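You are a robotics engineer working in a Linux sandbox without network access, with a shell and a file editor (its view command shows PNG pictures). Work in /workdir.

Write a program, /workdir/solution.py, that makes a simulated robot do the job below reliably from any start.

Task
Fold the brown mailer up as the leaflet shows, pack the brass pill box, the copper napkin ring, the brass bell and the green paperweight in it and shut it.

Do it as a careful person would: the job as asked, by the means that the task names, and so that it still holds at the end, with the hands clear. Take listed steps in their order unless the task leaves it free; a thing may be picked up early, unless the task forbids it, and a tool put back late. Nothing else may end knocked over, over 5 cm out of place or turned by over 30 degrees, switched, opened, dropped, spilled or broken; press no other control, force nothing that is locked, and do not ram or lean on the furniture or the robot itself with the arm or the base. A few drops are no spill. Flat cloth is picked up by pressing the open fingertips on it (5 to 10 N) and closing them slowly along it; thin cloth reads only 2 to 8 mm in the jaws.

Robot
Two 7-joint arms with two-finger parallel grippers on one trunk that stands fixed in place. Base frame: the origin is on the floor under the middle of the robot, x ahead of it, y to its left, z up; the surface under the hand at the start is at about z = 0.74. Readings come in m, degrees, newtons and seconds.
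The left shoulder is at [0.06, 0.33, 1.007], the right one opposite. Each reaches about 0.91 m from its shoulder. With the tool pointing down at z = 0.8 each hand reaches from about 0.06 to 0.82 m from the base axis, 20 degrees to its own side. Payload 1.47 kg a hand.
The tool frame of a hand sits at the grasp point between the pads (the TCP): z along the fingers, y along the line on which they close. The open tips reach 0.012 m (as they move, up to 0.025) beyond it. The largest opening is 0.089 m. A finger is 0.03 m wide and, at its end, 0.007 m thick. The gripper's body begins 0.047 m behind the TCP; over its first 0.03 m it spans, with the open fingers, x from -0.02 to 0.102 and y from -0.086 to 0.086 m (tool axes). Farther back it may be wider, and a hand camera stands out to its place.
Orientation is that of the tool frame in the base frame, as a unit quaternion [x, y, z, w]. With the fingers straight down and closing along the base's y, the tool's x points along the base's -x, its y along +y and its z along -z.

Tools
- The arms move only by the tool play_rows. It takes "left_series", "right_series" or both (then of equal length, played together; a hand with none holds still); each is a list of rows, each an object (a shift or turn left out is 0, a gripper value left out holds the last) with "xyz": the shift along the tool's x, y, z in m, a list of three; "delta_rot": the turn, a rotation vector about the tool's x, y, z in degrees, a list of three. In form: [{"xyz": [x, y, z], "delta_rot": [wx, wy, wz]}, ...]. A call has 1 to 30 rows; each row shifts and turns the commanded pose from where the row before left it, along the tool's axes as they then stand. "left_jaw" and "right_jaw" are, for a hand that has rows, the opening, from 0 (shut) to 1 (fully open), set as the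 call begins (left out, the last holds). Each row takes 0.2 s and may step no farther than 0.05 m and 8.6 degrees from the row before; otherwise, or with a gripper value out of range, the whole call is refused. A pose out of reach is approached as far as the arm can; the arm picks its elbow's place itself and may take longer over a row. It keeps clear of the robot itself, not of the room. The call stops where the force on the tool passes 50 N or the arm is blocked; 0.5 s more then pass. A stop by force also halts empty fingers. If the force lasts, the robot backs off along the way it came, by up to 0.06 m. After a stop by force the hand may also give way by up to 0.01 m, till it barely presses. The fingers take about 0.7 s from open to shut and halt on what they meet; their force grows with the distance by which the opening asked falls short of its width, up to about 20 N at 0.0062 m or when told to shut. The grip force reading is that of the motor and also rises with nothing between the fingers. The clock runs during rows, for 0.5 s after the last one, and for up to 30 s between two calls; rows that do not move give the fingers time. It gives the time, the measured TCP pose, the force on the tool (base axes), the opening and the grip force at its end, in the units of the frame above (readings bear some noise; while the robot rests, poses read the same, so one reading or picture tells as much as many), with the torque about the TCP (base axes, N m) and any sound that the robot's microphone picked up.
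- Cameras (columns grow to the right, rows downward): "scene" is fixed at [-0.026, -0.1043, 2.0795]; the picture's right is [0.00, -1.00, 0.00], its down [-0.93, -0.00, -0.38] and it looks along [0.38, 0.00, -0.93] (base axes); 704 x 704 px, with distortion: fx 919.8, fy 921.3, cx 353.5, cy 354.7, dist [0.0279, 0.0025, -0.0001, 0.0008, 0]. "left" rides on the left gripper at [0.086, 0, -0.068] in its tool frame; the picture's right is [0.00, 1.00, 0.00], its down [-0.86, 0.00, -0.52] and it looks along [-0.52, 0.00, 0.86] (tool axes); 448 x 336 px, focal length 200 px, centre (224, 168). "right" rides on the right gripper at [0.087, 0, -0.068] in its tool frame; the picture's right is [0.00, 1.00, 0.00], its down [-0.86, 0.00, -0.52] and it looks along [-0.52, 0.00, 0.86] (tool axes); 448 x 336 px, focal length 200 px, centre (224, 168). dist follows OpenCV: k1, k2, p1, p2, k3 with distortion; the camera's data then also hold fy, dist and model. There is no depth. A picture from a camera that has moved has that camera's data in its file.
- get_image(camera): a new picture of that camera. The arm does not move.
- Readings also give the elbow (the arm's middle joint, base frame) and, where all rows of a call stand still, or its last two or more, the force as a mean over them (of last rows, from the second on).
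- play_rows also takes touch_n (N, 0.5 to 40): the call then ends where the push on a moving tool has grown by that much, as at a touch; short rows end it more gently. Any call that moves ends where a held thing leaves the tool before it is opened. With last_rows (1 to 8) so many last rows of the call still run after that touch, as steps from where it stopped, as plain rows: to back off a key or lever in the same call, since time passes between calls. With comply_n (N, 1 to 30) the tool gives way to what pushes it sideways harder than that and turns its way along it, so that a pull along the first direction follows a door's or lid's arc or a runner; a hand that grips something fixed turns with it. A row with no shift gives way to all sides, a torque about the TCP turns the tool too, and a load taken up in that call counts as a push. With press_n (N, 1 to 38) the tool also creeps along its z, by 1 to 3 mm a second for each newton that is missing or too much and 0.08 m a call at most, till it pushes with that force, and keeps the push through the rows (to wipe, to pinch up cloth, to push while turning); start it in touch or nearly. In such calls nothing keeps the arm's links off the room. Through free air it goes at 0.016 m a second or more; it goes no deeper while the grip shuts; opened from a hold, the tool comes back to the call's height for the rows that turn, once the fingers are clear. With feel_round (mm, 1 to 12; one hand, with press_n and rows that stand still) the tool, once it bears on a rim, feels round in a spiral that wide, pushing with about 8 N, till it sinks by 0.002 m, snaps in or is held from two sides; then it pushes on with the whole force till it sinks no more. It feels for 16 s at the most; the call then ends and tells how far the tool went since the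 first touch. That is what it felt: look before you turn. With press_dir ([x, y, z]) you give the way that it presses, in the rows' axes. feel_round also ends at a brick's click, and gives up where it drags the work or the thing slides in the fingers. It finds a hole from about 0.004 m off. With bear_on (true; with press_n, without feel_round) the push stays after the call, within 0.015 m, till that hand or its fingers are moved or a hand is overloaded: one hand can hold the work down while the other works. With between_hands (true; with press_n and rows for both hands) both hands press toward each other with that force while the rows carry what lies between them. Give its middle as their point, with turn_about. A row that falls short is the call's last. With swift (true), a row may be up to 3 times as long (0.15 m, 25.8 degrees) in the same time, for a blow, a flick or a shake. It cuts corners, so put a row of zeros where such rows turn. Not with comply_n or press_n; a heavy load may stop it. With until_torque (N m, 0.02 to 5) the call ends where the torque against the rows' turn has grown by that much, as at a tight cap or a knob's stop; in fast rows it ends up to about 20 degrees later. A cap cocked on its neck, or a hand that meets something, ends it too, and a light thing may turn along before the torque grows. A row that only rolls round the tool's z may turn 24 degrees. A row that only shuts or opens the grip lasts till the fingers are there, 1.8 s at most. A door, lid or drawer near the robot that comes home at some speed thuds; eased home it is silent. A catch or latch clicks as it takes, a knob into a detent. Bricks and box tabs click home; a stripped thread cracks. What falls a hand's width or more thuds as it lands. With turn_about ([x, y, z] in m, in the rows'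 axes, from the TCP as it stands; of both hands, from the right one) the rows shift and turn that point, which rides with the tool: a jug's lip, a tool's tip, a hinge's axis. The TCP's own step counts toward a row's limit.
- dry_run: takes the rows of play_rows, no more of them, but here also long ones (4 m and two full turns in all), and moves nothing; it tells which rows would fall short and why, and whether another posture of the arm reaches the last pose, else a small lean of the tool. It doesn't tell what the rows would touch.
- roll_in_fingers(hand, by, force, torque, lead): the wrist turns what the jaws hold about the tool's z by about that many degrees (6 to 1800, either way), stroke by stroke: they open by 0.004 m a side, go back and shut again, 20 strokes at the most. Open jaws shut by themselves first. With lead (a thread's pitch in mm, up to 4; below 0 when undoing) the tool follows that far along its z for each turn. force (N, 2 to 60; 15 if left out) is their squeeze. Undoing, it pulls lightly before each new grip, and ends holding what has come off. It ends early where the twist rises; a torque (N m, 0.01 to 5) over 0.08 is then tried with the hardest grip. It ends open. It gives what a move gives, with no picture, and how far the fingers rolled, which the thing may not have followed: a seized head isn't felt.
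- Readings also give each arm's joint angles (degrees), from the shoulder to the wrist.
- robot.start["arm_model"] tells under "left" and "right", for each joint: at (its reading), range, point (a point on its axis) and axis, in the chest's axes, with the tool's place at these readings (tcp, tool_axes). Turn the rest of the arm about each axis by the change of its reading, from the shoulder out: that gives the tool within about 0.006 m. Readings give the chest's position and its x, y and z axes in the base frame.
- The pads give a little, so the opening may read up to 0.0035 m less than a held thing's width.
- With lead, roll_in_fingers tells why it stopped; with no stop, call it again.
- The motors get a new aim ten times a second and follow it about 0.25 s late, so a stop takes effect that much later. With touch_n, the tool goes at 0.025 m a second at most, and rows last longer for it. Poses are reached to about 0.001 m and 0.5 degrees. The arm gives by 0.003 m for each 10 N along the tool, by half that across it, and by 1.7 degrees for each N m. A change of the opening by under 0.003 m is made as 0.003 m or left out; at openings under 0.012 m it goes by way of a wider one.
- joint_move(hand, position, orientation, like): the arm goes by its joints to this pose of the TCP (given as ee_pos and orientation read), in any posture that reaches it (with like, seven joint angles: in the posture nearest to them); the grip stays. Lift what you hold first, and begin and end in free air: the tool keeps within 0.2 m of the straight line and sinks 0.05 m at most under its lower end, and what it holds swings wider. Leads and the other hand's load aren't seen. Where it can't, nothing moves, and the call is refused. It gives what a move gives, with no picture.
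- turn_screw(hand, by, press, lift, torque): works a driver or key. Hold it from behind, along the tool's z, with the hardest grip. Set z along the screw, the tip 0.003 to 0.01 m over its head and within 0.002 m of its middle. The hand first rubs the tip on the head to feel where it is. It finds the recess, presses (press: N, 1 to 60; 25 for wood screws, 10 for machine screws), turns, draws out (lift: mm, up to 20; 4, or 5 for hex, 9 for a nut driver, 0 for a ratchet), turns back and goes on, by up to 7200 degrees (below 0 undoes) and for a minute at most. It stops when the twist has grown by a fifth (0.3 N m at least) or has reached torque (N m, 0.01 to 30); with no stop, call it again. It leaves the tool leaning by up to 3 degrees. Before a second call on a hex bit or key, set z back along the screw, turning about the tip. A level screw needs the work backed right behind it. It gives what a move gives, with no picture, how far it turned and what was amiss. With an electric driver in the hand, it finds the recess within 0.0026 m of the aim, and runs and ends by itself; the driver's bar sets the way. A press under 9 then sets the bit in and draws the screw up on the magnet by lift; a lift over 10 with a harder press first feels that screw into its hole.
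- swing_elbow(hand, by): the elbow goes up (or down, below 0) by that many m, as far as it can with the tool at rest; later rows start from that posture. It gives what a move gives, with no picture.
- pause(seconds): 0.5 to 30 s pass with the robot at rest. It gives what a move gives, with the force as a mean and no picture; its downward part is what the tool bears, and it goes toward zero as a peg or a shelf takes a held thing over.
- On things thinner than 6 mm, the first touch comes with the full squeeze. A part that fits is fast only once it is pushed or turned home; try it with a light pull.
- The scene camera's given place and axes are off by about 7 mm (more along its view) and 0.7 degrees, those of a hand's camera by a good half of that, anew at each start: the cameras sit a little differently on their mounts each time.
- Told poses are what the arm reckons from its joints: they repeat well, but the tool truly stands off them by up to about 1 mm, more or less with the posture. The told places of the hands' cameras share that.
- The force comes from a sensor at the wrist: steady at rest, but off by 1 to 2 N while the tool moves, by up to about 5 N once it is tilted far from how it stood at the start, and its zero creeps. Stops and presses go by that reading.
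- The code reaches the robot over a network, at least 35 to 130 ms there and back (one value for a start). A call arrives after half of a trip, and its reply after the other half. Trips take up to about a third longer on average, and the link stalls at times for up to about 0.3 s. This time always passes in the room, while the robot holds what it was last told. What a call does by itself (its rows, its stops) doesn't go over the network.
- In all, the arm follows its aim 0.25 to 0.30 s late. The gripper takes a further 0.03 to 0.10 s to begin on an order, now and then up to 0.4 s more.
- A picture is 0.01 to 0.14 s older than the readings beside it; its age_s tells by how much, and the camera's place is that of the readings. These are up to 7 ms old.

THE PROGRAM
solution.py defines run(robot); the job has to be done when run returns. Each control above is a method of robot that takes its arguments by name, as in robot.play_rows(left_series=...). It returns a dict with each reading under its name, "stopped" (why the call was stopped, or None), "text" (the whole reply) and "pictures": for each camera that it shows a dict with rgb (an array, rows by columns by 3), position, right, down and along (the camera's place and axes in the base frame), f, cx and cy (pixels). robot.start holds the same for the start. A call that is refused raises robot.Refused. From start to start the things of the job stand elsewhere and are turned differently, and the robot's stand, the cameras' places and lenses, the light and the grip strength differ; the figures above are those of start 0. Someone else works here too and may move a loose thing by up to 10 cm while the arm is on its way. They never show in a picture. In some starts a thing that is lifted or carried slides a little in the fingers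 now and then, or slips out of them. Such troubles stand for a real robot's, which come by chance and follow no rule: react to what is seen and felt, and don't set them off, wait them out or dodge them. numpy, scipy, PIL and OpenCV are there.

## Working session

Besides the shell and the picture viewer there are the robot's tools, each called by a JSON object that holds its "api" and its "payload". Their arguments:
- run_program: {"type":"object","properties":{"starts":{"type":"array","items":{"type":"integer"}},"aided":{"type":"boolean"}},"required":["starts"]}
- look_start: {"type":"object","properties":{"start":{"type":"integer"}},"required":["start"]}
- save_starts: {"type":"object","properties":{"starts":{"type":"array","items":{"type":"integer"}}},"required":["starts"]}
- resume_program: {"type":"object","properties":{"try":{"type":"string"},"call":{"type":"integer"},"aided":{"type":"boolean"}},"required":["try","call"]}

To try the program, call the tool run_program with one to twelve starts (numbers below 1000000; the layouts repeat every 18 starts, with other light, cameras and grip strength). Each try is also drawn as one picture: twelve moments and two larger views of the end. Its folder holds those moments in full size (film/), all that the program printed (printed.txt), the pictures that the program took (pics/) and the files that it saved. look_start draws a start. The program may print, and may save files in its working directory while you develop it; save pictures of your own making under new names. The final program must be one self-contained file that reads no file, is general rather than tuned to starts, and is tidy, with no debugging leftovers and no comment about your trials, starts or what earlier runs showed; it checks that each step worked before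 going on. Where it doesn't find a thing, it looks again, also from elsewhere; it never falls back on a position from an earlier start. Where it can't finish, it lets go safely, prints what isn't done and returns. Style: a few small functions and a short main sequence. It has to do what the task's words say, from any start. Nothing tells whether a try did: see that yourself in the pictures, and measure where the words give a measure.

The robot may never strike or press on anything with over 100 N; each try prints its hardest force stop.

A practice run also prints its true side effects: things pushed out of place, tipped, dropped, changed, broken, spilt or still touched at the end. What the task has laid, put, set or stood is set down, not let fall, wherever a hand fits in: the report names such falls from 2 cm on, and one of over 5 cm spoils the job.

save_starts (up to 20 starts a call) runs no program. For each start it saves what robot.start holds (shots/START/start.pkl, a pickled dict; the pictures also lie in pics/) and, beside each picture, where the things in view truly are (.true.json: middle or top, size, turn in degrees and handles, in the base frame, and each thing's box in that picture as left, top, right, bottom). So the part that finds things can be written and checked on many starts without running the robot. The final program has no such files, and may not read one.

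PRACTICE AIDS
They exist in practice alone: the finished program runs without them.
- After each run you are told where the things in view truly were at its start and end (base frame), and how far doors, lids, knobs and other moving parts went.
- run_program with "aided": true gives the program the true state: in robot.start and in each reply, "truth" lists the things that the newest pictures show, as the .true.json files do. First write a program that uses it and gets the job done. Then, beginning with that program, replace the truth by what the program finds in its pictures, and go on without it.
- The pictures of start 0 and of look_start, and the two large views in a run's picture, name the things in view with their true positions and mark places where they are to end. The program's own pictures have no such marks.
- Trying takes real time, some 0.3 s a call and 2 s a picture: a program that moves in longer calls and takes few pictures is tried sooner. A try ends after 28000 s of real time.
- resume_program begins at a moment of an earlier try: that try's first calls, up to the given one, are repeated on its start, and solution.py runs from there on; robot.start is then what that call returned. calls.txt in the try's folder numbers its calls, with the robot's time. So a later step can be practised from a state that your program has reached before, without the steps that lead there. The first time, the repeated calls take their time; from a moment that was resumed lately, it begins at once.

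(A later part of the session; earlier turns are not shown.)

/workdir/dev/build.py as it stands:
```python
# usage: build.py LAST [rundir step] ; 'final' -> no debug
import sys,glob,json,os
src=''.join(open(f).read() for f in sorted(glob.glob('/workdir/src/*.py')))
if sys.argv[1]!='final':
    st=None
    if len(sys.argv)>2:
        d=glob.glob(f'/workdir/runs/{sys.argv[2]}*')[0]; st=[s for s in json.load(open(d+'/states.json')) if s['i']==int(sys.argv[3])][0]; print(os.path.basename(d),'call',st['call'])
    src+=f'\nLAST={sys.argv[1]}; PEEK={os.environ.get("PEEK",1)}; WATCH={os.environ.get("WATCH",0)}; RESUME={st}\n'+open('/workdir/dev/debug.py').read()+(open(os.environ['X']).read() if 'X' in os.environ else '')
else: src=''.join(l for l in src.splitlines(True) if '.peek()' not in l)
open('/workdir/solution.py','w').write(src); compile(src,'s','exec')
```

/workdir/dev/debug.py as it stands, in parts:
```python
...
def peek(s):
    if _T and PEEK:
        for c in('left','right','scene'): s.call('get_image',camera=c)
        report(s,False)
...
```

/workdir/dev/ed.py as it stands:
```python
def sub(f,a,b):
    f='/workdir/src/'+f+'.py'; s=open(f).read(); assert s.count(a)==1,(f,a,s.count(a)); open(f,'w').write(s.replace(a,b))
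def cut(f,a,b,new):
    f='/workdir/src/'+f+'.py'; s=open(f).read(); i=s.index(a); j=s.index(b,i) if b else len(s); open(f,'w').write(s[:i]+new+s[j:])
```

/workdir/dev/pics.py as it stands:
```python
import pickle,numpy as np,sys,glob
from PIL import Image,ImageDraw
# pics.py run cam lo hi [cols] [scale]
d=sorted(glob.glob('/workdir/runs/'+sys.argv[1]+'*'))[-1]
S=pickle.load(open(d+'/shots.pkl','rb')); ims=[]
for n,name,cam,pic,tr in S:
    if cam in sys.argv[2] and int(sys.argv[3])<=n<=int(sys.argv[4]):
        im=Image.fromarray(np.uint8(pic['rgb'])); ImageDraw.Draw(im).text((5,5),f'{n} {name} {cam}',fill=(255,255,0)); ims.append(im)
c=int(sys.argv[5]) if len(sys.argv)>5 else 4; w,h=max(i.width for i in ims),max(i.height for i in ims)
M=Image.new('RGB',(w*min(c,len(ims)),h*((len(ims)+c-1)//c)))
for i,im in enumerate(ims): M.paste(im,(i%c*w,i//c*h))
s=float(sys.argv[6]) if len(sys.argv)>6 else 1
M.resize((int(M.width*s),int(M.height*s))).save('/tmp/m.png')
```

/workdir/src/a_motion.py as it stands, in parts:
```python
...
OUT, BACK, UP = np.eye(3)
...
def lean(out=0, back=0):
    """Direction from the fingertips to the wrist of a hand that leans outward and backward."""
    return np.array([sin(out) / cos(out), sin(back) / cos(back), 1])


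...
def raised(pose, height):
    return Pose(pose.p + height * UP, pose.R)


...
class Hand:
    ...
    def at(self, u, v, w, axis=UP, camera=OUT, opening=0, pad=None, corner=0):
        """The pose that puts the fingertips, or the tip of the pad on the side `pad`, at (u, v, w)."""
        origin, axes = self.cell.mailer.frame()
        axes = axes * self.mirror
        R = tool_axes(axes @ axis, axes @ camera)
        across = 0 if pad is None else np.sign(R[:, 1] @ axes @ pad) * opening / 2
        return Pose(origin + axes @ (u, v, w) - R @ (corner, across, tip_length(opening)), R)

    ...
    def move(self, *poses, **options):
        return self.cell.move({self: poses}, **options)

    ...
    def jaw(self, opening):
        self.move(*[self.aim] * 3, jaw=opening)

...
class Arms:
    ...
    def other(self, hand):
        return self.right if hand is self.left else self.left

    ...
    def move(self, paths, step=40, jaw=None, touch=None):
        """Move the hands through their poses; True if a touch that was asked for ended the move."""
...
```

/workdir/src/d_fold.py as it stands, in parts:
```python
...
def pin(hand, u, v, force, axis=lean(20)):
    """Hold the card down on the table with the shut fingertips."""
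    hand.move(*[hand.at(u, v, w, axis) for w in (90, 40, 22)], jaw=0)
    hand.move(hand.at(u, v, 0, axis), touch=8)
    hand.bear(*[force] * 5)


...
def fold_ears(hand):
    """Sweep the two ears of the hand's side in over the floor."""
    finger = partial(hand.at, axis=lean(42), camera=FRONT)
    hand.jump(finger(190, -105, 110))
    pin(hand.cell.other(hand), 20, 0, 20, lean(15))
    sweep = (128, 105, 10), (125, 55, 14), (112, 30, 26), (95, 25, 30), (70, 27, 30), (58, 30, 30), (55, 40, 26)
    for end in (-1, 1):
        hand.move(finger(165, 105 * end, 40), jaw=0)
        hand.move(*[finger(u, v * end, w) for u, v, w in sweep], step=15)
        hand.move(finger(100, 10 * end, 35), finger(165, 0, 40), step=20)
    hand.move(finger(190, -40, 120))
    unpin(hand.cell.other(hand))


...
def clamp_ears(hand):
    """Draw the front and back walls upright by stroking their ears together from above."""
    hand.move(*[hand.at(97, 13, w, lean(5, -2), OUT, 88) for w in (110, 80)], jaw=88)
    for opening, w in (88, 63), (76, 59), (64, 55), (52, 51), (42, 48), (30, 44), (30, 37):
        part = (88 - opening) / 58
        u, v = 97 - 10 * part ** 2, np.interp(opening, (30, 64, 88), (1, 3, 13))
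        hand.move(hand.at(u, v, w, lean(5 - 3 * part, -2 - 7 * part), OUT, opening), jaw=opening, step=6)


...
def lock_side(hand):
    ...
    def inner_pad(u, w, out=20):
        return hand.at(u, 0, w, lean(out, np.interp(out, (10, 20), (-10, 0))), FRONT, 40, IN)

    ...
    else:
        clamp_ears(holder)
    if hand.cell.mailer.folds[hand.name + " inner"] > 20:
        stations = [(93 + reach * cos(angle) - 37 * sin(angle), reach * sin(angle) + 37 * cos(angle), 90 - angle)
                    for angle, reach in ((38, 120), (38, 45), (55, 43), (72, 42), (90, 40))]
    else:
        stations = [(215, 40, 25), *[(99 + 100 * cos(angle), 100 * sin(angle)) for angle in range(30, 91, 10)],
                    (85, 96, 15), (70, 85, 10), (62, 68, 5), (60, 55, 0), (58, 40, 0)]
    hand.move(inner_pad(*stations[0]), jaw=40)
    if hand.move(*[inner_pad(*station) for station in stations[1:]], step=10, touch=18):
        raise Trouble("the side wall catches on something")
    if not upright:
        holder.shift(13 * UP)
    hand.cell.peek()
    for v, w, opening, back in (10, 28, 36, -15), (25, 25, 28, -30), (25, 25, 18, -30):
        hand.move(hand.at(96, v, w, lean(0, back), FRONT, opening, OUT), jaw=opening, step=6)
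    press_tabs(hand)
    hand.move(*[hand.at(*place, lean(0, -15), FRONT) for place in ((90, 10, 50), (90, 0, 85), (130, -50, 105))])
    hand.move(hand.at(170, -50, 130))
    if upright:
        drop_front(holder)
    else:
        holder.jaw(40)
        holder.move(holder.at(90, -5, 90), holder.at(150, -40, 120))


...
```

{"api": "resume_program", "payload": {"try": "088_start12", "call": 195, "aided": true}}

```text
start 12: the program ran to its end; ended at 733 s after 357 calls; force stops 0; side effects: none; picture: runs/091_start12/film.png
truly, at the start (base frame, m): brown mailer middle [0.393, 0.042, 0.741], turned -88.0 degrees; brass pill box middle [0.379, 0.42, 0.751], turned -175.0 degrees; brown mailer inside top [0.397, 0.042, 0.743], turned -88.0 degrees; copper napkin ring middle [0.649, 0.324, 0.753], turned 129.0 degrees; brass bell middle [0.555, -0.237, 0.756], turned 83.0 degrees; green paperweight middle [0.606, -0.178, 0.749], turned -178.0 degrees; brown mailer left inner wall middle [0.385, 0.229, 0.741], turned to 0.0 degrees (shut 90.0, open 0.0); brown mailer left wall top middle [0.386, 0.197, 0.741], turned to 0.0 degrees (shut 90.0, open 0.0); brown mailer left back ear middle [0.475, 0.162, 0.741], turned to 0.0 degrees (shut 90.0, open 0.0); brown mailer left outer wall middle [0.388, 0.165, 0.741], turned to -0.0 degrees (shut 90.0, open 0.0); brown mailer left lid wing middle [0.564, 0.153, 0.741], turned to 0.0 degrees (shut 90.0, open 0.0); brown mailer right back ear middle [0.484, -0.07, 0.741], turned to 0.0 degrees (shut 90.0, open 0.0); brown mailer right lid wing middle [0.572, -0.054, 0.741], turned to 0.0 degrees (shut 90.0, open 0.0); brown mailer left front ear middle [0.301, 0.155, 0.741], turned to -0.0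 degrees (shut 90.0, open 0.0); brown mailer right outer wall middle [0.398, -0.08, 0.741], turned to -0.0 degrees (shut 90.0, open 0.0); brown mailer right wall top middle [0.399, -0.113, 0.741], turned to 0.0 degrees (shut 90.0, open 0.0)
truly, at the end (base frame, m): brown mailer middle [0.506, -0.002, 0.741], turned -95.0 degrees; brass pill box middle [0.379, 0.42, 0.751], turned -175.0 degrees; brown mailer inside top [0.51, -0.002, 0.743], turned -95.0 degrees; copper napkin ring middle [0.649, 0.324, 0.753], turned 129.0 degrees; brass bell middle [0.557, -0.352, 0.756], turned 70.0 degrees; green paperweight middle [0.658, -0.351, 0.749], turned 165.0 degrees; brown mailer right lid wing middle [0.556, -0.11, 0.858], turned to 0.6 degrees (shut 90.0, open 0.0); brown mailer left lid wing middle [0.574, 0.096, 0.858], turned to -3.3 degrees (shut 90.0, open 0.0); brown mailer right wall top middle [0.499, -0.092, 0.8], turned to 89.8 degrees (shut 90.0, open 0.0); brown mailer tuck flap middle [0.563, -0.006, 0.94], turned to 1.1 degrees (shut 90.0, open 0.0); brown mailer left inner wall middle [0.521, 0.178, 0.763], turned to -1.4 degrees (shut 90.0, open 0.0); brown mailer left front ear middle [0.477, 0.103, 0.77], turned to 61.5 degrees (shut 90.0, open 0.0); brown mailer right front ear middle [0.465, -0.089, 0.77], turned to 89.5 degrees (shut 90.0, open 0.0); brown mailer right outer wall middle [0.499, -0.095, 0.771], turned to 89.5 degrees (shut 90.0, open 0.0); brown mailer right inner wall middle [0.499, -0.088, 0.771], turned to 89.5 degrees (shut 90.0, open 0.0); brown mailer left wall top middle [0.518, 0.152, 0.746], turned to 31.5 degrees (shut 90.0, open 0.0)
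truly, parts that move: brown mailer left inner wall turns from 90 (shut) to 0 (open) degrees: 0 at the start, -1.5 to 4 on the way, -1.4 at the end; brown mailer left wall top turns from 90 (shut) to 0 (open) degrees: 0 at the start, 0 to 42.1 on the way, 31.5 at the end; brown mailer left back ear turns from 90 (shut) to 0 (open) degrees: 0 at the start, 0 to 98.3 on the way, 75.7 at the end; brown mailer left outer wall turns from 90 (shut) to 0 (open) degrees: -0 at the start, -0 to 8.5 on the way, 2.6 at the end; brown mailer left lid wing turns from 90 (shut) to 0 (open) degrees: 0 at the start, -3.9 to 23 on the way, -3.3 at the end; brown mailer right back ear turns from 90 (shut) to 0 (open) degrees: 0 at the start, 0 to 90 on the way, 89.5 at the end; brown mailer right lid wing turns from 90 (shut) to 0 (open) degrees: 0 at the start, 0 to 0.7 on the way, 0.6 at the end; brown mailer left front ear turns from 90 (shut) to 0 (open) degrees: -0 at the start, -0 to 90.6 on the way, 61.5 at the end
lock_side: the tabs do not click
lock_side: the tabs do not click
lock_side: the tabs do not click
lock_side: the tabs do not click
TROUBLE in 11 lock the left wall : the tabs do not click
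```

```bash
cd /workdir; dev/LL | head -70
```

```text
/workdir/runs/091_start12
== 8 lock the right wall call 195 t 279.4
  196 lock_side jm R [248.9 -0.6 112.2] F[0.2 0.2 0.3] op88.9/0    
  197 clamp_ears  L [96.5 13.1 80.1] F[0.1 0.2 0. ] op88.9/0    
  198 clamp_ears  L [96.5 14. 64.9] F[0.1 0.1 2.9] op88.9/1    
  199 clamp_ears  L [96.3 9.2 62.8] F[0.2 1. 5.8] op76.7/1    
  200 clamp_ears  L [94.8 4.5 59.2] F[0.2 0.5 5.9] op64.7/0    
  201 clamp_ears  L [92.3 3.9 55.2] F[-0.4 0.1 6.7] op53.6/1    
  202 clamp_ears  L [90.1 3.5 51.9] F[0. 0.1 6. ] op43.2/0    
  203 clamp_ears  L [85.7 2. 48. ] F[-0.3 -0.1 7. ] op28.9/0    
  204 clamp_ears  L [85.1 4.4 45. ] F[0.4 0.1 12.4] op29.6/0    
  205 lock_side  L [85. 3.3 42.7] F[-0.9 1.2 8.7] op31.2/0  | R [233.5 -0.4 31.2] F[0.7 0.1 0.4] op40.0/0    
  206 lock_side  L [85. 2.8 42.2] F[-1.6 0.5 8.3] op31.7/0  | R [76.5 0.5 43.3] F[-0.3 -0.1 4.2] op41.1/2    
  207 lock_side  L [86.2 0.9 50. ] F[-1.5 0.6 0.8] op29.1/0    
  PEEK [496.5  -0.3 740. ] -94.4 err [ 0.3 -0.5] 0.6 tilt 0 fw=88 lfe=81 lbe=76 llw=16 rfe=90 rbe=90 row=90 rwt=100 riw=24
  211 lock_side  R [77.3 10. 30.2] F[-0.9 -0.1 2. ] op36.4/0    
  212 lock_side  R [82. 25.1 25.1] F[-1. -0.2 0. ] op28.1/1    
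  213 lock_side  R [85.7 24.8 25.5] F[-0. -1.2 0.5] op23.9/11    
  214 press_tabs  R [89.7 25.1 26.6] F[-0.3 0.2 2. ] op17.7/14    
  215 press_tabs  R [89.7 25.3 26.2] F[1. -5.6 19. ] op17.7/14    
  216 press_tabs  R [89.8 25.5 25.7] F[-0.4 0.1 14.2] op17.2/13    
  217 press_tabs  R [89.9 25.5 24.7] F[0.3 -1. 19.3] op17.7/13    
  218 press_tabs  R [90.2 25.6 17.5] F[0.3 0.5 14. ] op15.6/12    
  219 press_tabs  R [91.3 24.7 14.7] F[2.6 -4.4 21.5] op10.9/12    
  220 press_tabs  R [91.2 24.8 13.6] F[-0. -3.7 30.3] op10.9/12   click, click 
  221 press_tabs  R [91.6 24.2 15.6] F[0.6 0.3 -0.9] op23.9/0    
  222 press_tabs  R [90.1 25.1 14.9] F[0.5 0.7 -0.6] op23.9/0    
  223 press_tabs  R [90.2 25. 12.9] F[0.6 -3.4 9.3] op23.9/0    
  224 press_tabs  R [90. 24.6 11.8] F[-0.3 -3.7 18.4] op23.9/0    
  225 press_tabs  R [90. 24.5 11.5] F[-0.9 -2. 20.6] op23.9/0    
  226 lock_side  R [130.3 -49.9 104.7] F[0.8 -0. -0.5] op23.9/0    
  227 lock_side  R [170.8 -49.7 129.4] F[0.9 -0.1 -0.2] op23.9/0    
  228 lock_side  L [86.2 0.8 51.4] F[-0.9 -0.1 2.4] op40.3/0    
  229 lock_side  L [149.6 -40.2 120.9] F[-0.4 -0.1 0.3] op40.3/0    
  SEE [509.9   0.9 740. ] -93.5 err [-0.   0.9] 0.5 tilt 0 q1104/1226 fw=89/ bw=92/ lfe=81/70 lbe=75/75 llw=15/16 rfe=90/90 rbe=84/90 row=91/90 rwt=90/90 riw=90/89
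== 9 flatten the wing call 234 t 330.4
  235 flatten_wing jm L [173.9 -9.4 161.3] F[0. 0.4 0.7] op88.9/0    
  236 grab_front jm R [39.2 -66.7 143.2] F[0.4 0.4 0.3] op88.9/0    
  237 grab_front  R [36.8 -60.6 35.8] F[0.5 0.5 0.4] op64.0/0    
  238 grab_front  R [35.3 -60.6 31.4] F[0.6 0.2 0.3] op2.9/20    
  239 flatten_wing  L [115.3 0.1 124.4] F[0.1 0.4 0.9] op0.0/18    
  240 flatten_wing  L [200.2 -0.5 134.5] F[-0.3 0.4 0.9] op0.0/18    
  241 drop_front  R [35.6 -60.7 31.3] F[0.3 0.1 -0.1] op2.9/19    
  242 drop_front  R [37.2 -60.9 35.7] F[0.2 0.2 0. ] op64.5/0    
  243 drop_front  R [37.3 -66.5 136.4] F[-0. 0.3 0.1] op64.5/0    
  SEE [509.3   1.1 740. ] -93.5 err [-0.2  0.3] 0.5 tilt 0 q1065/1251 fw=87/ bw=87/ lfe=81/70 lbe=81/ llw=0/-4 rfe=90/90 rbe=90/90 row=91/90 rwt=90/90 riw=90/89
== 10 raise the left wall call 248 t 352.3
  249 raise_side jm L [237.8 -0.2 121.1] F[0.6 0.7 0.8] op88.9/0    
  250 grab_front jm R [38.8 -66.4 142.7] F[0.5 -0.4 0.6] op88.4/0    
  251 grab_front  R [36.5 -60.2 36.1] F[-0. 0.2 0.5] op64.5/0    
  252 grab_front  R [35.3 -61. 31.4] F[0.1 0.1 0.4] op2.9/19    
  MOVED brown mailer [508.   1. 742.] -> [508.   2. 769.] tilt 0 t 360.0 361.1
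  253 raise_side  R [34.6 -61.2 59.4] F[0.7 0. -0.7] op2.9/19    
  254 raise_side  L [184.5 0. 18.8] F[0. 0.8 1.3] op44.5/0    
  MOVED brown mailer [509.   2. 769.] -> [509.   2. 742.] tilt 0 t 363.3 364.7
  255 raise_side  L [181.8 -0.1 21.5] F[1.4 0.9 0.7] op44.5/1  | R [34.3 -60.2 31.4] F[2.3 -2.6 7.1] op3.1/19    
  256 raise_side  L [70.8 0.1 81.4] F[0.3 0.4 0.3] op44.5/0    
  257 raise_side  L [206.2 -0.5 121.8] F[-0.1 0.6 1.2] op44.5/0    
  258 drop_front  R [34.3 -60.3 31.2] F[0.1 0.3 0.8] op2.9/20    
  259 drop_front  R [35.9 -60.8 35.5] F[0.6 0. 0.2] op64.5/0    
  260 drop_front  R [36.7 -66.4 136. ] F[0.1 -0.3 0.4] op64.5/0    
  SEE [509.    2.5 740. ] -93.8 err [-0.5  0. ] 0.2 tilt 0 q988/1236 fw=88/ bw=87/ lfe=81/71 lbe=80/ llw=0/-4 low=28/ lwt=0/42 rfe=90/90 rbe=90/ row=89/90 rwt=91/90 riw=90/89
== 11 lock the left wall call 265 t 378.8
  266 lock_side jm L [247.5 0.4 111.9] F[0.1 0.4 1.1] op88.9/0    
  267 grab_front jm R [38.8 -66.3 143. ] F[0.4 -0.2 0. ] op88.4/0    
  268 grab_front  R [36.3 -60.5 35.3] F[0.3 -0.3 -0.1] op64.5/0    
  269 grab_front  R [34.9 -60.4 30.8] F[0.4 -0.1 0. ] op2.9/19    
  270 lock_side  R [34.6 -60. 30.7] F[1.4 -2.1 6.2] op2.9/19    
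  271 lock_side  L [233.3 0.4 31.6] F[0.1 0.8 1.1] op40.3/0  | R [34.5 -59.8 30.7] F[1.1 -1.7 5.9] op2.9/19    
  272 lock_side  L [78.1 -0.3 42.4] F[0. -3.9 7.2] op40.8/1    
```

```bash
cd /workdir; for d in runs/08[4-8]*; do echo -n "$(basename $d): "; awk '/^==/{s=$2} /SEE/{ if(s>=4&&s<=7){ printf "%s:%s %s %s %s | ",s,$2,$3,$4,$6; }}' $d/log.txt; echo; done; dev/L 088_start12 6 | grep " 16[6-9]\| 17[01]"; ls runs/088_start12; grep -n "^ *1[67][0-9]" runs/088_start12/calls.txt | sed -n 8,14p | cut -c1-250
```

```text
084_start4: 
085_start10: 4:[442.5 -8.9 740. -94.3 | 4:[437.3 -22.4 740. -97.3 | 4:[430.9 -33.4 740. -101.0 | 4:[430.6 -33.3 740. -101.1 | 
085_start2: 4:[500. -10.9 740. -90.0 | 5:[500. -10.7 740. -90.0 | 5:[500.7 -10.2 740. -90.0 | 6:[501. -10.5 740. -90.0 | 7:[503.9 -8.1 740. -90.2 | 
085_start3: 4:[501.1 -8.5 740. -90.1 | 5:[501.3 -8.1 740. -90.1 | 6:[502.1 -8.4 740. -90.1 | 7:[505.9 -8.8 740. -90.5 | 
085_start6: 4:[500.4 -4.9 740. -90.1 | 5:[500.7 -4.6 740. -90.2 | 6:[501.9 -5.2 740. -90.1 | 7:[505.1 -5. 740. -90.7 | 
085_start7: 4:[499. -5.6 740. -89.8 | 5:[499.3 -5. 740. -89.7 | 6:[499.9 -5.6 740. -89.7 | 7:[504.3 -5.7 740. -90.0 | 
085_start8: 4:[499.8 -15.4 740. -90.2 | 5:[499.9 -15.6 740. -90.3 | 6:[500.1 -15.6 740. -90.3 | 7:[502.1 -15.7 740. -90.5 | 
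086_start8: 
087_start8: 
088_start10: 4:[500.7 -7.3 740. -89.7 | 5:[500.4 -7.1 740. -89.7 | 6:[500.9 -7.3 740. -89.6 | 7:[502.7 -6.5 740. -89.9 | 
088_start11: 4:[500.5 -7.7 740. -90.0 | 5:[501.2 -7.4 740. -90.1 | 6:[501.3 -7.7 740. -90.1 | 7:[504.5 -6.1 740. -90.0 | 
088_start12: 4:[499.5 -16.4 740. -89.7 | 5:[498.4 -17.3 740. -90.0 | 6:[492.2 -1.4 740. -94.3 | 7:[496.5 -0.3 740. -94.4 | 
088_start13: 4:[501.1 -9.2 740. -90.8 | 5:[501.1 -9.2 740. -90.8 | 6:[501.5 -9.5 740. -90.9 | 7:[505.7 -8.4 740. -91.2 | 
088_start14: 4:[500.8 -6.4 740. -89.9 | 5:[500.8 -6. 740. -90.0 | 6:[501.1 -6. 740. -89.9 | 7:[505. -6. 740.] err | 
088_start2: 4:[499.9 -13.6 740. -89.9 | 5:[499.9 -13.8 740. -89.9 | 5:[500.6 -13. 740. -90.0 | 6:[501. -13.5 740. -89.9 | 7:[503.3 -12.7 740. -90.4 | 7:[503.6 -11.8 740. -90.1 | 7:[503.9 -10.9 740. -90.0 | 7:[505.2 -9.1 740. -90.5 | 
088_start8: 4:[501.1 -8. 740. -90.0 | 5:[501. -8. 740.] err | 6:[501.3 -8.5 740. -89.9 | 7:[504.8 -9.9 740. -90.1 | 
  166 fold_ears  L [20.1 0.7 6.3] F[0.4 -1.4 18.9] op0.0/16 J[0 119 28 27 100] | R [165.4 -105.6 40.2] F[0.5 0.3 0.5] op0.0/18 J[-9 151 66 48 126]   
  167 fold_ears  L [20.1 0.7 6.3] F[0.6 -1.2 18.6] op0.0/16 J[0 119 28 27 100] | R [54.1 -40. 26.5] F[0.3 1.3 0.7] op0.0/18 J[0 135 76 41 133]   
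  168 fold_ears  L [20. 0.7 6.3] F[0.7 -1. 18.4] op0.0/16 J[0 119 28 27 100] | R [164.7 -0. 41.3] F[0.3 0.4 0.1] op0.0/18 J[-9 130 63 53 132]   
  169 fold_ears  L [20.1 0.7 6.3] F[0.7 -1.5 19.1] op0.0/16 J[0 119 28 27 100] | R [165.4 105.3 41. ] F[0.8 0.7 0.3] op0.0/18 J[-9 106 58 59 140]   
  170 fold_ears  L [25.1 0.8 6.2] F[6.9 -3.4 21.2] op0.0/16 J[-1 119 27 28 100] | R [53.6 39.4 27.2] F[0.6 -0.4 0.8] op0.0/18 J[-2 119 68 45 140]   
  171 fold_ears  L [25. 0.8 6.2] F[7.1 -3.4 21.7] op0.0/17 J[-1 119 27 28 100] | R [164.8 -0.6 41.5] F[0.2 0.3 0.2] op0.0/18 J[-8 130 62 52 132]   
  213 lock_side  R [81.6 24.7 25.9] F[-0.2 -0.2 1.7] op27.6/2 J[-72 131 87 30 166]   
  251 let_go  R [92.3 -15.2 48.4] F[0.4 0.4 -0.8] op26.0/0 J[-77 140 82 28 171]   
  364 let_go  R [91.4 -16.7 48.8] F[0.4 0.5 -0.7] op21.3/0 J[-68 139 73 14 167]   
  457 let_go  R [92.6 -17. 48.6] F[0.6 0.6 -1.2] op20.3/0 J[-69 139 74 15 167]   
  550 let_go  R [91. -16. 48.8] F[0.3 0.8 -1. ] op17.9/0 J[-67 140 72 12 167]   
calls.txt
film
film.png
log.txt
pics
printed.txt
shots.pkl
solution.py
states.json
167:167 231.8 s play_rows
168:168 233.8 s play_rows
169:169 235.0 s play_rows
170:170 239.1 s play_rows
171:171 241.1 s play_rows
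172:172 242.4 s play_rows
173:173 243.8 s play_rows
```

```bash
cd /workdir; PYTHONPATH=dev python3 - <<'E'
from ed import *
sub('d_fold',"(70, 27, 30), (58, 30, 30), (55, 40, 26)","(70, 27, 30), (58, 30, 30), (54, 39, 26), (47, 45, 20)")
sub('d_fold',"pin(hand.cell.other(hand), 20, 0, 20, lean(15))","pin(hand.cell.other(hand), 30, 0, 20, lean(15))")
sub('d_fold',"hand.at(97, 13, w, lean(5, -2), OUT, 88)","hand.at(94, 13, w, lean(2, -2), OUT, 88)")
sub('d_fold',"(30, 44), (30, 37):","(30, 44), (30, 39):")
sub('d_fold',"97 - 10 * part ** 2","94 - 5 * part")
sub('d_fold',"""lean(5 - 3 * part, -2 - 7 * part), OUT, opening), jaw=opening, step=6)""","""lean(2, -2 - 7 * part), OUT, opening), jaw=opening, step=6)
        if w < 50: hand.cell.peek()""")
sub('d_fold',"""    hand.move(inner_pad(*stations[0]), jaw=40)
""","""    hand.move(inner_pad(*stations[0]), jaw=40)
    hand.cell.peek()
""")
sub('d_fold',"""        holder.jaw(40)
        holder.move(holder.at(90, -5, 90), holder.at(150, -40, 120))""","""        holder.move(raised(holder.aim, 15), holder.at(90, -10, 90), holder.at(150, -40, 120))""")
E
python3 dev/build.py 11 088_start12 5
```

```text
088_start12 call 136
```

{"api": "resume_program", "payload": {"try": "088_start12", "call": 136, "aided": true}}

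```text
start 12: the program ran to its end; ended at 429 s after 176 calls; force stops 0; side effects: none; picture: runs/092_start12/film.png
truly, at the start (base frame, m): brown mailer middle [0.393, 0.042, 0.741], turned -88.0 degrees; brass pill box middle [0.379, 0.42, 0.751], turned -175.0 degrees; brown mailer inside top [0.397, 0.042, 0.743], turned -88.0 degrees; copper napkin ring middle [0.649, 0.324, 0.753], turned 129.0 degrees; brass bell middle [0.555, -0.237, 0.756], turned 83.0 degrees; green paperweight middle [0.606, -0.178, 0.749], turned -178.0 degrees; brown mailer left inner wall middle [0.385, 0.229, 0.741], turned to 0.0 degrees (shut 90.0, open 0.0); brown mailer left wall top middle [0.386, 0.197, 0.741], turned to 0.0 degrees (shut 90.0, open 0.0); brown mailer left back ear middle [0.475, 0.162, 0.741], turned to 0.0 degrees (shut 90.0, open 0.0); brown mailer left outer wall middle [0.388, 0.165, 0.741], turned to -0.0 degrees (shut 90.0, open 0.0); brown mailer left lid wing middle [0.564, 0.153, 0.741], turned to 0.0 degrees (shut 90.0, open 0.0); brown mailer right back ear middle [0.484, -0.07, 0.741], turned to 0.0 degrees (shut 90.0, open 0.0); brown mailer right lid wing middle [0.572, -0.054, 0.741], turned to 0.0 degrees (shut 90.0, open 0.0); brown mailer left front ear middle [0.301, 0.155, 0.741], turned to -0.0 degrees (shut 90.0, open 0.0); brown mailer right outer wall middle [0.398, -0.08, 0.741], turned to -0.0 degrees (shut 90.0, open 0.0); brown mailer right wall top middle [0.399, -0.113, 0.741], turned to 0.0 degrees (shut 90.0, open 0.0)
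truly, at the end (base frame, m): brown mailer middle [0.508, -0.016, 0.741], turned -88.0 degrees; brass pill box middle [0.379, 0.42, 0.751], turned -175.0 degrees; brown mailer inside top [0.512, -0.015, 0.743], turned -88.0 degrees; copper napkin ring middle [0.649, 0.324, 0.753], turned 129.0 degrees; brass bell middle [0.557, -0.352, 0.756], turned 70.0 degrees; green paperweight middle [0.658, -0.351, 0.749], turned 165.0 degrees; brown mailer right lid wing middle [0.572, -0.117, 0.858], turned to 0.6 degrees (shut 90.0, open 0.0); brown mailer left lid wing middle [0.566, 0.09, 0.858], turned to -3.8 degrees (shut 90.0, open 0.0); brown mailer right wall top middle [0.511, -0.106, 0.799], turned to 92.1 degrees (shut 90.0, open 0.0); brown mailer tuck flap middle [0.569, -0.013, 0.94], turned to 1.2 degrees (shut 90.0, open 0.0); brown mailer left wall top middle [0.505, 0.075, 0.8], turned to 89.8 degrees (shut 90.0, open 0.0); brown mailer right outer wall middle [0.511, -0.109, 0.771], turned to 89.5 degrees (shut 90.0, open 0.0); brown mailer right inner wall middle [0.511, -0.102, 0.771], turned to 87.2 degrees (shut 90.0, open 0.0); brown mailer left outer wall middle [0.505, 0.078, 0.771], turned to 89.5 degrees (shut 90.0, open 0.0); brown mailer left inner wall middle [0.505, 0.071, 0.771], turned to 89.5 degrees (shut 90.0, open 0.0); brown mailer lid middle [0.568, -0.013, 0.857], turned to -0.1 degrees (shut 90.0, open 0.0)
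truly, parts that move: brown mailer left inner wall turns from 90 (shut) to 0 (open) degrees: 0 at the start, 0 to 98.2 on the way, 89.5 at the end; brown mailer left wall top turns from 90 (shut) to 0 (open) degrees: 0 at the start, 0 to 99.3 on the way, 89.8 at the end; brown mailer left back ear turns from 90 (shut) to 0 (open) degrees: 0 at the start, 0 to 166.4 on the way, 90 at the end; brown mailer left outer wall turns from 90 (shut) to 0 (open) degrees: -0 at the start, -0 to 90.4 on the way, 89.5 at the end; brown mailer left lid wing turns from 90 (shut) to 0 (open) degrees: 0 at the start, -3.9 to 61.1 on the way, -3.8 at the end; brown mailer right back ear turns from 90 (shut) to 0 (open) degrees: 0 at the start, 0 to 167.5 on the way, 89.5 at the end; brown mailer right lid wing turns from 90 (shut) to 0 (open) degrees: 0 at the start, 0 to 0.7 on the way, 0.6 at the end; brown mailer left front ear turns from 90 (shut) to 0 (open) degrees: -0 at the start, -0 to 172 on the way, 89.5 at the end
ok up to 11 t 429.3
```

```bash
cd /workdir; dev/LL | grep -v " pin \|press_tabs\|_front\|unpin" | head -80
```

```text
/workdir/runs/092_start12
== 5 fold the left ears in call 136 t 183.9
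  137 fold_ears jm L [197.9 -105.1 118.9] F[0.1 0.8 1.4] op88.9/0    
  145 fold_ears  L [165.4 -106.1 40. ] F[0.1 0.9 1.4] op0.0/18  | R [30.3 0.6 6.5] F[0.5 -1.3 19.2] op0.0/17    
  146 fold_ears  L [46.7 -45.1 19.9] F[1.1 1.4 2. ] op0.0/18  | R [30.4 0.6 6.4] F[0.5 -1.5 19.2] op0.0/16    
  147 fold_ears  L [164.9 -0.4 40.4] F[0.2 1.1 1.4] op0.0/18  | R [30.3 0.6 6.5] F[0.8 -1.4 19.9] op0.0/16    
  148 fold_ears  L [164.4 105.2 39.9] F[0.1 0.9 1.1] op0.0/18  | R [30.3 0.6 6.5] F[0.5 -1.6 20. ] op0.0/16    
  149 fold_ears  L [45.8 44.7 20.3] F[0.3 0.1 1.6] op0.0/17  | R [30.3 0.7 6.5] F[0.6 -1.4 19.5] op0.0/16    
  150 fold_ears  L [164.3 0.7 40.9] F[-0.1 0.8 1.2] op0.0/18  | R [30.3 0.7 6.5] F[1. -1.4 19.8] op0.0/16    
  151 fold_ears  L [188.3 -39.2 120.8] F[-0. 0.7 1.3] op0.0/18  | R [30.3 0.7 6.5] F[0.4 -1.4 19.4] op0.0/16    
  SEE [499.7 -16.6 740. ] -89.7 err [ 0.6 -0.3] 0.3 tilt 0 q1209/1313 fw=56/ bw=43/ l=10/ lfe=86/89 lbe=84/85 llw=24/
== 6 fold the right ears in call 157 t 219.2
  158 fold_ears jm R [198. -104.3 119.1] F[0.6 0.5 0.6] op88.9/0    
  166 fold_ears  L [30.4 0.6 6.3] F[-0.4 -0.6 18.4] op0.0/17  | R [164.5 -104.5 40.1] F[0.7 0.4 0.2] op0.0/18    
  167 fold_ears  L [30.4 0.6 6.3] F[-0.2 -0.9 18.8] op0.0/16  | R [46.6 -45.1 19.9] F[0.3 0.8 0.9] op0.0/18    
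  168 fold_ears  L [30.4 0.6 6.3] F[-0.2 -0.9 18.8] op0.0/16  | R [165.3 0.6 39.9] F[0.6 0.5 0.1] op0.0/18    
  169 fold_ears  L [30.4 0.6 6.3] F[-0.2 -0.8 18.9] op0.0/16  | R [165.2 104.9 40.5] F[0.6 0.9 -0.1] op0.0/18    
  170 fold_ears  L [30.4 0.6 6.3] F[-0.2 -0.9 19.4] op0.0/16  | R [46.8 45.4 20.5] F[0.9 0.3 0.6] op0.0/19    
  171 fold_ears  L [30.4 0.6 6.3] F[-0.1 -0.7 18.7] op0.0/16  | R [164.5 -0.6 40.5] F[0.1 0.6 0.6] op0.0/17    
  172 fold_ears  L [30.4 0.6 6.3] F[0. -0.6 18.7] op0.0/15  | R [189.5 -40.3 121.2] F[0.8 1. 0.3] op0.0/18    
  SEE [498.9 -16.6 740. ] -89.8 err [ 0.6 -0.1] 0.2 tilt 0 q1200/1322 fw=59/ bw=43/ l=10/ lfe=87/89 lbe=86/ llw=23/ rfe=88/91 rbe=88/85
== 7 raise the right wall call 178 t 254.1
  179 raise_side jm R [238.3 -0.1 122.1] F[0.6 0.1 0.5] op88.9/0    
  183 raise_side  L [35. -60.8 59.7] F[-0.1 0.5 1.2] op2.9/19    
  184 raise_side  R [185.7 -0.1 19.3] F[2.5 -0.1 -0.4] op44.7/1    
  185 raise_side  L [34.8 -59.7 34.1] F[3.6 -3.1 13.5] op3.1/19  | R [181.6 -0.1 21.8] F[2. -0.3 -0.4] op44.7/1    
  186 raise_side  L [34.5 -59.5 33.8] F[2.6 -1.8 11.4] op3.1/19  | R [71. -0.5 80.7] F[2. 0.4 -0.2] op44.7/0    
  187 raise_side  L [34.3 -59.3 33.7] F[2.4 -1.8 11.3] op3.1/19  | R [206. -0.1 122.1] F[0.3 0.2 0.1] op44.5/0    
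  SEE [502.1 -16.3 740. ] -89.8 err [-0.7  0.1] 0.2 tilt 0 q1221/1272 fw=65/ bw=44/ l=9/ lfe=83/89 lbe=84/ llw=25/ rfe=85/91 rbe=88/85 row=42/41
== 8 lock the right wall call 195 t 282.4
  196 lock_side jm R [248.5 -0.4 112.1] F[0.7 0.3 0.6] op88.9/0    
  197 clamp_ears  L [93.8 13. 80.3] F[-0.4 0.2 0. ] op88.4/0    
  198 clamp_ears  L [93.4 13.2 63.7] F[-0. 0.4 1.8] op88.9/1    
  199 clamp_ears  L [91.6 9.1 62.2] F[-0.3 0.3 6. ] op74.1/1    
  200 clamp_ears  L [90.9 5. 59.2] F[-1. 0.6 6.6] op65.3/1    
  201 clamp_ears  L [90.1 3.5 55.5] F[-0.2 0.3 6.7] op53.3/0    
  202 clamp_ears  L [89.4 3.1 51.6] F[-0.4 -0.1 6.8] op42.1/0    
  PEEK [502.1 -16.3 740. ] -89.8 err [-0.7  0.1] 0.2 tilt 0 fw=82 bw=80 l=8 lfe=92 lbe=90 llw=23
  206 clamp_ears  L [87.1 2.8 48.3] F[-0.5 -0.4 8. ] op29.9/0    
  PEEK [502.1 -16.3 740. ] -89.8 err [-0.7  0.1] 0.2 tilt 0 fw=86 bw=85 l=7 lfe=95 lbe=94 llw=18
  210 clamp_ears  L [86.3 3.8 47.1] F[-0.2 -0. 12. ] op29.9/0    
  PEEK [502.1 -16.3 740. ] -89.8 err [-0.7  0.1] 0.2 tilt 0 fw=87 bw=86 l=5 lfe=96 lbe=94 llw=16
  214 lock_side  L [86.5 3.6 46.6] F[-0.5 -0.2 12. ] op30.4/0  | R [233.4 0.3 32.2] F[0.3 0.4 0.4] op40.0/0    
  PEEK [502.1 -16.3 740. ] -89.8 err [-0.7  0.1] 0.2 tilt 0 fw=88 bw=87 l=4 lfe=96 lbe=94 llw=15
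  218 lock_side  L [86.3 3.6 46.1] F[-1.1 -0.2 11.1] op30.4/0  | R [76.3 0.8 43. ] F[0.3 0.2 3.9] op41.1/0    
  219 lock_side  L [89. 0.7 51.6] F[-1.3 -0.2 0.7] op29.1/0    
  PEEK [502.1 -16.3 740. ] -89.8 err [-0.7  0.1] 0.2 tilt 0 fw=88 lfe=91 lbe=85 llw=13 rfe=91 rbe=90 row=90 rwt=100 riw=24
  223 lock_side  R [77.1 10.2 29.5] F[-0.6 0.3 1.7] op36.4/1    
  224 lock_side  R [81.6 25. 25.7] F[-1.3 -0.9 1. ] op28.9/1    
  225 lock_side  R [86.8 24.6 26.4] F[0.5 -0.3 0.6] op23.9/11    
  237 lock_side  R [130. -49.2 104.7] F[0.3 0.1 -0.2] op23.7/0    
  238 lock_side  R [170.1 -49.6 130.2] F[0.7 -0.2 -0.2] op23.7/0    
  239 lock_side  L [150.5 -40.1 118.8] F[-0.6 0.2 0.2] op29.1/0    
  SEE [511.6 -16.  740. ] -87.9 err [0.1 1.6] 0.1 tilt 0 q1113/1200 fw=89/ bw=92/ l=0/8 lfe=81/85 lbe=78/ llw=12/16 rfe=90/90 rbe=90/90 row=92/90 rwt=91/92 riw=90/87
== 9 flatten the wing call 244 t 332.5
  245 flatten_wing jm L [174.2 -10.1 161.2] F[-0.4 0.4 0.9] op88.9/0    
  249 flatten_wing  L [115.8 0.3 124.8] F[-0.2 0.5 1.1] op0.0/18    
  250 flatten_wing  L [200.1 0.2 134.9] F[-0.3 -0. 1. ] op0.0/18    
  SEE [510.4 -15.8 740. ] -88.1 err [-0.3 -0.6] -0.1 tilt 0 q1123/1270 fw=88/87 bw=86/87 lfe=81/85 lbe=87/ llw=0/-4 rfe=90/90 rbe=90/90 row=91/90 rwt=90/92 riw=90/87
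== 10 raise the left wall call 258 t 354.1
  259 raise_side jm L [238.2 -0. 121.3] F[-0.1 0.9 1.5] op88.9/0    
  MOVED brown mailer [509. -16. 742.] -> [510. -15. 770.] tilt 0 t 362.0 363.2
  263 raise_side  R [35.1 -60.4 59.5] F[0.4 -0. -0.4] op2.9/19    
  264 raise_side  L [184.9 0.2 18.3] F[-0.1 0.9 1.3] op44.5/0    
  MOVED brown mailer [510. -15. 770.] -> [511. -15. 742.] tilt 0 t 365.4 366.8
  265 raise_side  L [181.8 0.3 21.9] F[0.5 1. 0.9] op44.5/0  | R [35. -59.7 31.3] F[1.3 -1.8 5. ] op2.9/20    
  266 raise_side  L [71.7 -0.2 81.1] F[0.6 -0.4 0.8] op44.5/1    
  267 raise_side  L [205.8 -0.2 121.3] F[-0.2 0.9 1.1] op44.5/0    
  SEE [509.2 -15.3 740. ] -88.4 err [ 0.3 -0.8] -0.4 tilt 0 q1186/1246 fw=88/87 bw=86/87 lfe=81/89 lbe=82/ llw=0/-4 low=43/ rfe=90/90 rbe=90/90 row=91/90 rwt=90/92 riw=90/87
== 11 lock the left wall call 275 t 380.8
  276 lock_side jm L [248.1 0.4 111.8] F[-0.2 0.2 0.9] op88.9/0    
  280 lock_side  R [34.4 -60.2 31.1] F[1.7 -1.8 6.3] op3.1/19    
  281 lock_side  L [234. 0.2 31.2] F[-0.3 0.6 1. ] op40.3/0    
  PEEK [509.2 -15.3 740. ] -88.4 err [0.3 0.2] -0.4 tilt 0 [89.5, 92.1, 87.2] tab u 85.47 w 0.32 fw=87 bw=87 lfe=89 low=41 rfe=90 rbe=90 row=90 rwt=92 riw=87
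  285 lock_side  L [76.4 0.4 43.2] F[-0.9 0.1 3.9] op40.8/0    
  PEEK [509.2 -15.3 740. ] -88.4 err [-0.7 -0.8] 0.6 tilt 0 [89.5, 92.1, 87.2] tab u 85.47 w 0.32 fw=87 lfe=90 lbe=90 low=90 lwt=99 liw=23 rfe=90 row=90 rwt=92 riw=87
  289 lock_side  L [76.9 9.5 29.9] F[-2.7 -1.1 2.8] op35.9/1    
  290 lock_side  L [81.8 24.5 25.3] F[-3.9 -0.7 2.4] op28.3/2    
  291 lock_side  L [85.2 24.1 25.3] F[-5.8 -0.9 1. ] op23.7/12    
  303 lock_side  L [129.9 -50.1 103.9] F[-1.1 0.1 0.6] op24.4/0    
```

```bash
cd /workdir; dev/L 088_start2 7 | sed 's/J\[[^]]*\]//g' | sed '/== 8/,$d' | grep -v " pick \| sight \| put \|clear_space" | head -34; dev/L 088_start11 18 | sed 's/J\[[^]]*\]//g' | sed '/== 19/,$d' | grep -v let_go | head -40
```

```text
== 7 raise the right wall call 218 t 323.1
  219 raise_side jm R [237.7 0.5 122.1] F[0.3 -0.4 0.1] op88.8/0    
  220 grab_front jm L [38.6 -67. 142.2] F[0.4 -0.1 -0.9] op88.8/0    
  221 grab_front  L [36.6 -60.8 35.5] F[-0.3 0.2 -0.9] op64.1/0    
  222 grab_front  L [35.1 -59.8 33.9] F[-0.3 -0.3 3.2] op3.1/25    
  223 raise_side  L [34.8 -60.6 59.4] F[0.2 0.6 -0.9] op2.9/25    
  224 raise_side  R [187.5 0.3 19.5] F[1.6 -0.3 1.4] op43.9/1    
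  225 raise_side  L [33.8 -60. 33.7] F[1.6 -2.5 9.1] op2.9/25  | R [181.1 -0.4 21.6] F[0. 0. 0.] op43.7/0    
  226 raise_side  L [33.7 -59.9 33.5] F[0.9 -2. 8. ] op2.9/25  | R [70. -0.1 81.3] F[0.3 0.1 0. ] op43.7/0    
  227 raise_side  L [33.7 -59.9 33.5] F[1.1 -2.4 8.2] op2.9/25  | R [205.8 0.3 122. ] F[0.2 -0. -0.2] op43.7/0    
  228 drop_front  L [33.6 -60.1 33.4] F[1.3 -0.5 3.9] op2.9/24    
  229 drop_front  L [35. -60.6 37.4] F[-0.1 -0.2 -0.2] op63.6/0    
  230 drop_front  L [36.5 -65.8 135.5] F[0.2 0.4 -1.2] op63.6/0    
  SEE [503.3 -12.7 740. ] -90.4 err [ 0.7 -0.7] -0.4 tilt 0 q1344/1492 fw=65/ bw=46/ l=7/ lfe=85/81 lbe=82/77 llw=21/ rfe=80/79 rbe=79/77
  TROUBLE a ware slipped out of the fingers
  PEEK [503.3 -12.7 740. ] -90.4 err [ 1.7 -0.7] -0.4 tilt 0 fw=65 bw=47 l=6 lfe=81 rfe=79 rbe=77
  268 let_go  L [242.2 -55.4 274.3] F[-0.2 -0.1 -1. ] op88.8/0    
  269 let_go  L [242.2 -55.4 274.1] F[-0.1 0. -0.9] op88.8/0    
  270 let_go  L [241.4 -55.4 343. ] F[-0.5 0.5 -0.7] op88.3/0    
  271 let_go  L [241.4 -55.2 343.4] F[-0.5 0.3 -0.6] op88.8/0    
  272 let_go  R [238.4 30.1 49.8] F[0.1 0.2 0. ] op34.8/0    
  273 let_go  R [238.2 29.8 51.4] F[0.3 -0.2 -0.1] op48.7/0    
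  274 let_go  R [228.8 15.8 119.6] F[0. -0.1 -0.3] op48.7/0    
  275 let_go  R [228.6 16.3 178.2] F[-0.1 0.1 0.1] op48.7/0    
  SEE [503.6 -11.8 740. ] -90.1 err [ 0.8 -0.4] -0.1 tilt 0 q1103/1512 fw=65/ bw=47/ lfe=83/81 lbe=81/77 llw=21/ rfe=79/79 rbe=79/77
  SEE [503.9 -10.9 740. ] -90.0 err [ 0.9 -0.1] -0.0 tilt 0 q1317/1462 fw=65/ bw=51/ lfe=85/81 lbe=79/77 llw=19/ rfe=81/79 rbe=77/77
  321 raise_side jm R [238.6 0.2 121.2] F[0.1 0.2 -0.2] op88.3/0    
  322 grab_front jm L [38.7 -66.7 141.8] F[0.8 -0.4 -1.1] op88.3/0    
  323 grab_front  L [36.2 -60.6 35. ] F[0. 0.1 -0.6] op63.6/0    
  324 grab_front  L [35.1 -60.7 31.8] F[0.1 -0.7 1.6] op2.9/25    
  325 raise_side  L [35.1 -60.6 59.8] F[-0. -0.2 -0.3] op2.9/25    
  326 raise_side  R [185.5 0.5 18.5] F[2.1 0.1 -0.2] op43.9/1    
  327 raise_side  L [35.1 -59.8 31.9] F[2.4 -2.3 6.9] op3.1/25  | R [181.3 -0.1 21.8] F[1.8 -0.4 -0.1] op43.9/1    
  328 raise_side  R [71.7 -0.3 81. ] F[1.2 -0.5 0.7] op43.7/1    
== 18 crease the tuck flap call 449 t 690.5
  450 crease_tuck jm L [159.6 56. 249.6] F[-0.8 0.1 -0.2] op88.8/0    
  451 hold_wall jm R [194.1 0.1 177.9] F[-0. -0.7 0.1] op88.8/0    
  452 hold_wall  R [101.5 0.2 56.8] F[-0.2 -1.6 3.2] op60.5/1    
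  453 hold_wall  R [101.3 0.4 56.6] F[0.4 -3.1 8.7] op60.8/2    
  454 hold_wall  R [101.4 0.7 56.4] F[0.5 -2.8 13.2] op61.2/4    
  455 crease_tuck  L [48.5 56.7 198.1] F[-0.8 0.1 0. ] op40.0/0  | R [101.4 0.7 56.5] F[0.4 -2.8 13.2] op61.2/3    
  456 crease_tuck  L [47.8 56.3 198. ] F[-1.2 0.5 0. ] op3.2/24  | R [101.4 0.7 56.4] F[0.6 -2.9 13.3] op61.2/3    
  457 crease_tuck  L [49. 38.5 189.9] F[-0. 0.2 -0.1] op3.2/25  | R [100.9 1.5 56. ] F[-0.7 -1.6 11.9] op61.2/3    
  458 crease_tuck  L [48.2 39.2 189.8] F[-1. -0.2 0.1] op20.0/0  | R [100.9 1.5 56. ] F[-0.6 -1.5 11.8] op61.2/3    
  459 crease_tuck  L [147.8 3.5 220.3] F[-0.8 -0. -0.2] op20.0/0  | R [101. 1.5 56. ] F[-0.3 -1.6 12. ] op61.2/3    
  460 unpin  R [101.3 1.4 110.2] F[-0. -0.7 -0.8] op60.1/0  stopped in row 3 (right hand): the held thing left the tool; the commanded   
  461 unpin  R [101.4 1.3 145.9] F[-0.2 -0.5 -0.1] op60.1/0    
  SEE [506.4  -3.4 740. ] -88.1 err [0.4 0.4] -0.1 tilt 0 q782/860 fw=89/ bw=91/ tf=0/44 lfe=90/90 lbe=90/ llw=92/88 low=91/90 lwt=90/89 liw=90/91 rfe=90/90 rbe=90/ rlw=91/91 row=90/90 rwt=91/89 riw=9
  487 crease_tuck jm L [158.8 55.6 250.2] F[-0.5 0.2 -0.4] op88.8/0    
  488 hold_wall jm R [194. -0.3 177.9] F[0.3 -0.9 -0.1] op88.8/0    
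  489 hold_wall  R [101.7 0.3 56.5] F[-0.5 -1. 2.7] op60.1/0    
  490 hold_wall  R [101.3 0.7 56.4] F[0.6 -2.1 9.1] op60.8/2    
  491 hold_wall  R [101.5 0.8 56.2] F[0.6 -2.5 13.6] op61.2/3    
  492 crease_tuck  L [53.3 57.7 201. ] F[7. -1.6 5.4] op41.2/1  | R [107. 1.4 56.1] F[7.3 -3.5 13.8] op62.0/5    
  493 crease_tuck  L [55.3 60.4 202.7] F[8.9 0.6 8.4] op0.0/22  | R [106. 1.4 56.1] F[6.5 -3.2 13.7] op61.6/5    
  TROUBLE the tuck flap is not between the fingers
  PEEK [506.4  -3.4 740. ] -88.1 err [ 0.3 -1.6] 0.9 tilt 5 fw=89 bw=89 l=2 tf=61 llw=88 lwt=89 rfe=90 rlw=90 row=90 rwt=89 riw=90
  SEE [508.6  -2.9 740. ] -89.0 err [0.9 0.6] -0.0 tilt 0 q780/836 fw=89/ bw=91/ tf=49/47 lfe=90/90 lbe=90/ llw=91/88 low=90/90 lwt=91/89 liw=90/91 rfe=90/90 rbe=90/ rlw=91/90 row=90/90 rwt=91/89 riw=
```

```bash
cd /workdir; python3 dev/pics.py 088_start11 left,right 462 465 2 1.5; cat dev/v6.py dev/v5.py | head -40
```

```text
import sys,json; sys.path.insert(0,'dev')
from v1 import *
S=surveys(); C=pickle.load(open('/tmp/cal.pkl','rb'))
for k in list(S)[5:]:
    H={n:Hd(n) for n in('left','right')}; H['left'].mount,H['right'].mount=C[k][1:]; m=Mailer(*C[k][0])
    t=S[k][1]['copper napkin ring']; T=np.array(t['centre'][:2])*1000
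    print(k,t['yaw'],*[((w.p[:2]-T).round(1).tolist(),(w.p-v.place)[:2].round().tolist()) for n,p in S[k][0] for v in [View(H[n],p)] for w in wares_in(v,m) if norm(w.p[:2]-T)<20])
import sys; sys.path.insert(0,'dev')
from v1 import *
S=surveys(); C=pickle.load(open('/tmp/cal.pkl','rb'))
ITEMS=['brass pill box','copper napkin ring','brass bell','green paperweight']
E={i:[] for i in range(4)}; ims=[]
for k in S:
    H={n:Hd(n) for n in('left','right')}; H['left'].mount,H['right'].mount=C[k][1:]; m=Mailer(*C[k][0])
    T=np.array([S[k][1][i]['centre'][:2] for i in ITEMS])*1000; seen=[]; free=0; fp=[]
    for n,p in S[k][0]:
        v=View(H[n],p); s=''; free=free|v.read(v.table,GRID+740*UP)
        for w in wares_in(v,m):
            d=norm(T-w.p[:2]); i=d.argmin(); r=(w.p-v.place); tan=norm(r[:2])/-r[2]
            if d[i]<20: s+=str(i); e=w.p[:2]-T[i]; E[i].append((tan,e@r[:2]/norm(r[:2]),d[i],w.is_bell))
            else: fp.append((w.p[:2].round().tolist(),round(tan,1)))
        seen.append(''.join(sorted(s)) or '-')
    print(k,*seen,fp)
    im=np.uint8(np.dstack([free*150]*3)); cv2.circle(im,(325,(455-150)//2),140,(0,255,255),2)
    for x in(300,400,500,600,700): cv2.line(im,(0,(x-150)//2),(650,(x-150)//2),(0,0,255),1)
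    for y in(-400,0,400): cv2.line(im,((y+650)//2,0),((y+650)//2,500),(0,0,255),1)
    im=cv2.resize(im[::-1,::-1],None,fx=.5,fy=.5,interpolation=cv2.INTER_AREA); cv2.putText(im,str(k),(5,20),0,.6,(0,255,255),2); ims.append(im)
for i in E:
    e=np.array(E[i]); near=e[e[:,0]<1]; print(ITEMS[i],len(e),len(near),'radial/tan',np.polyfit(near[:,0],near[:,1],1),'err',np.percentile(near[:,2],[50,90,100]),'yellow',np.percentile(near[:,3],[0,50,100]))
ims+=[ims[0]*0]*2
cv2.imwrite('/tmp/a.png',np.vstack([np.hstack(ims[i:i+5]) for i in(0,5,10)]))
```

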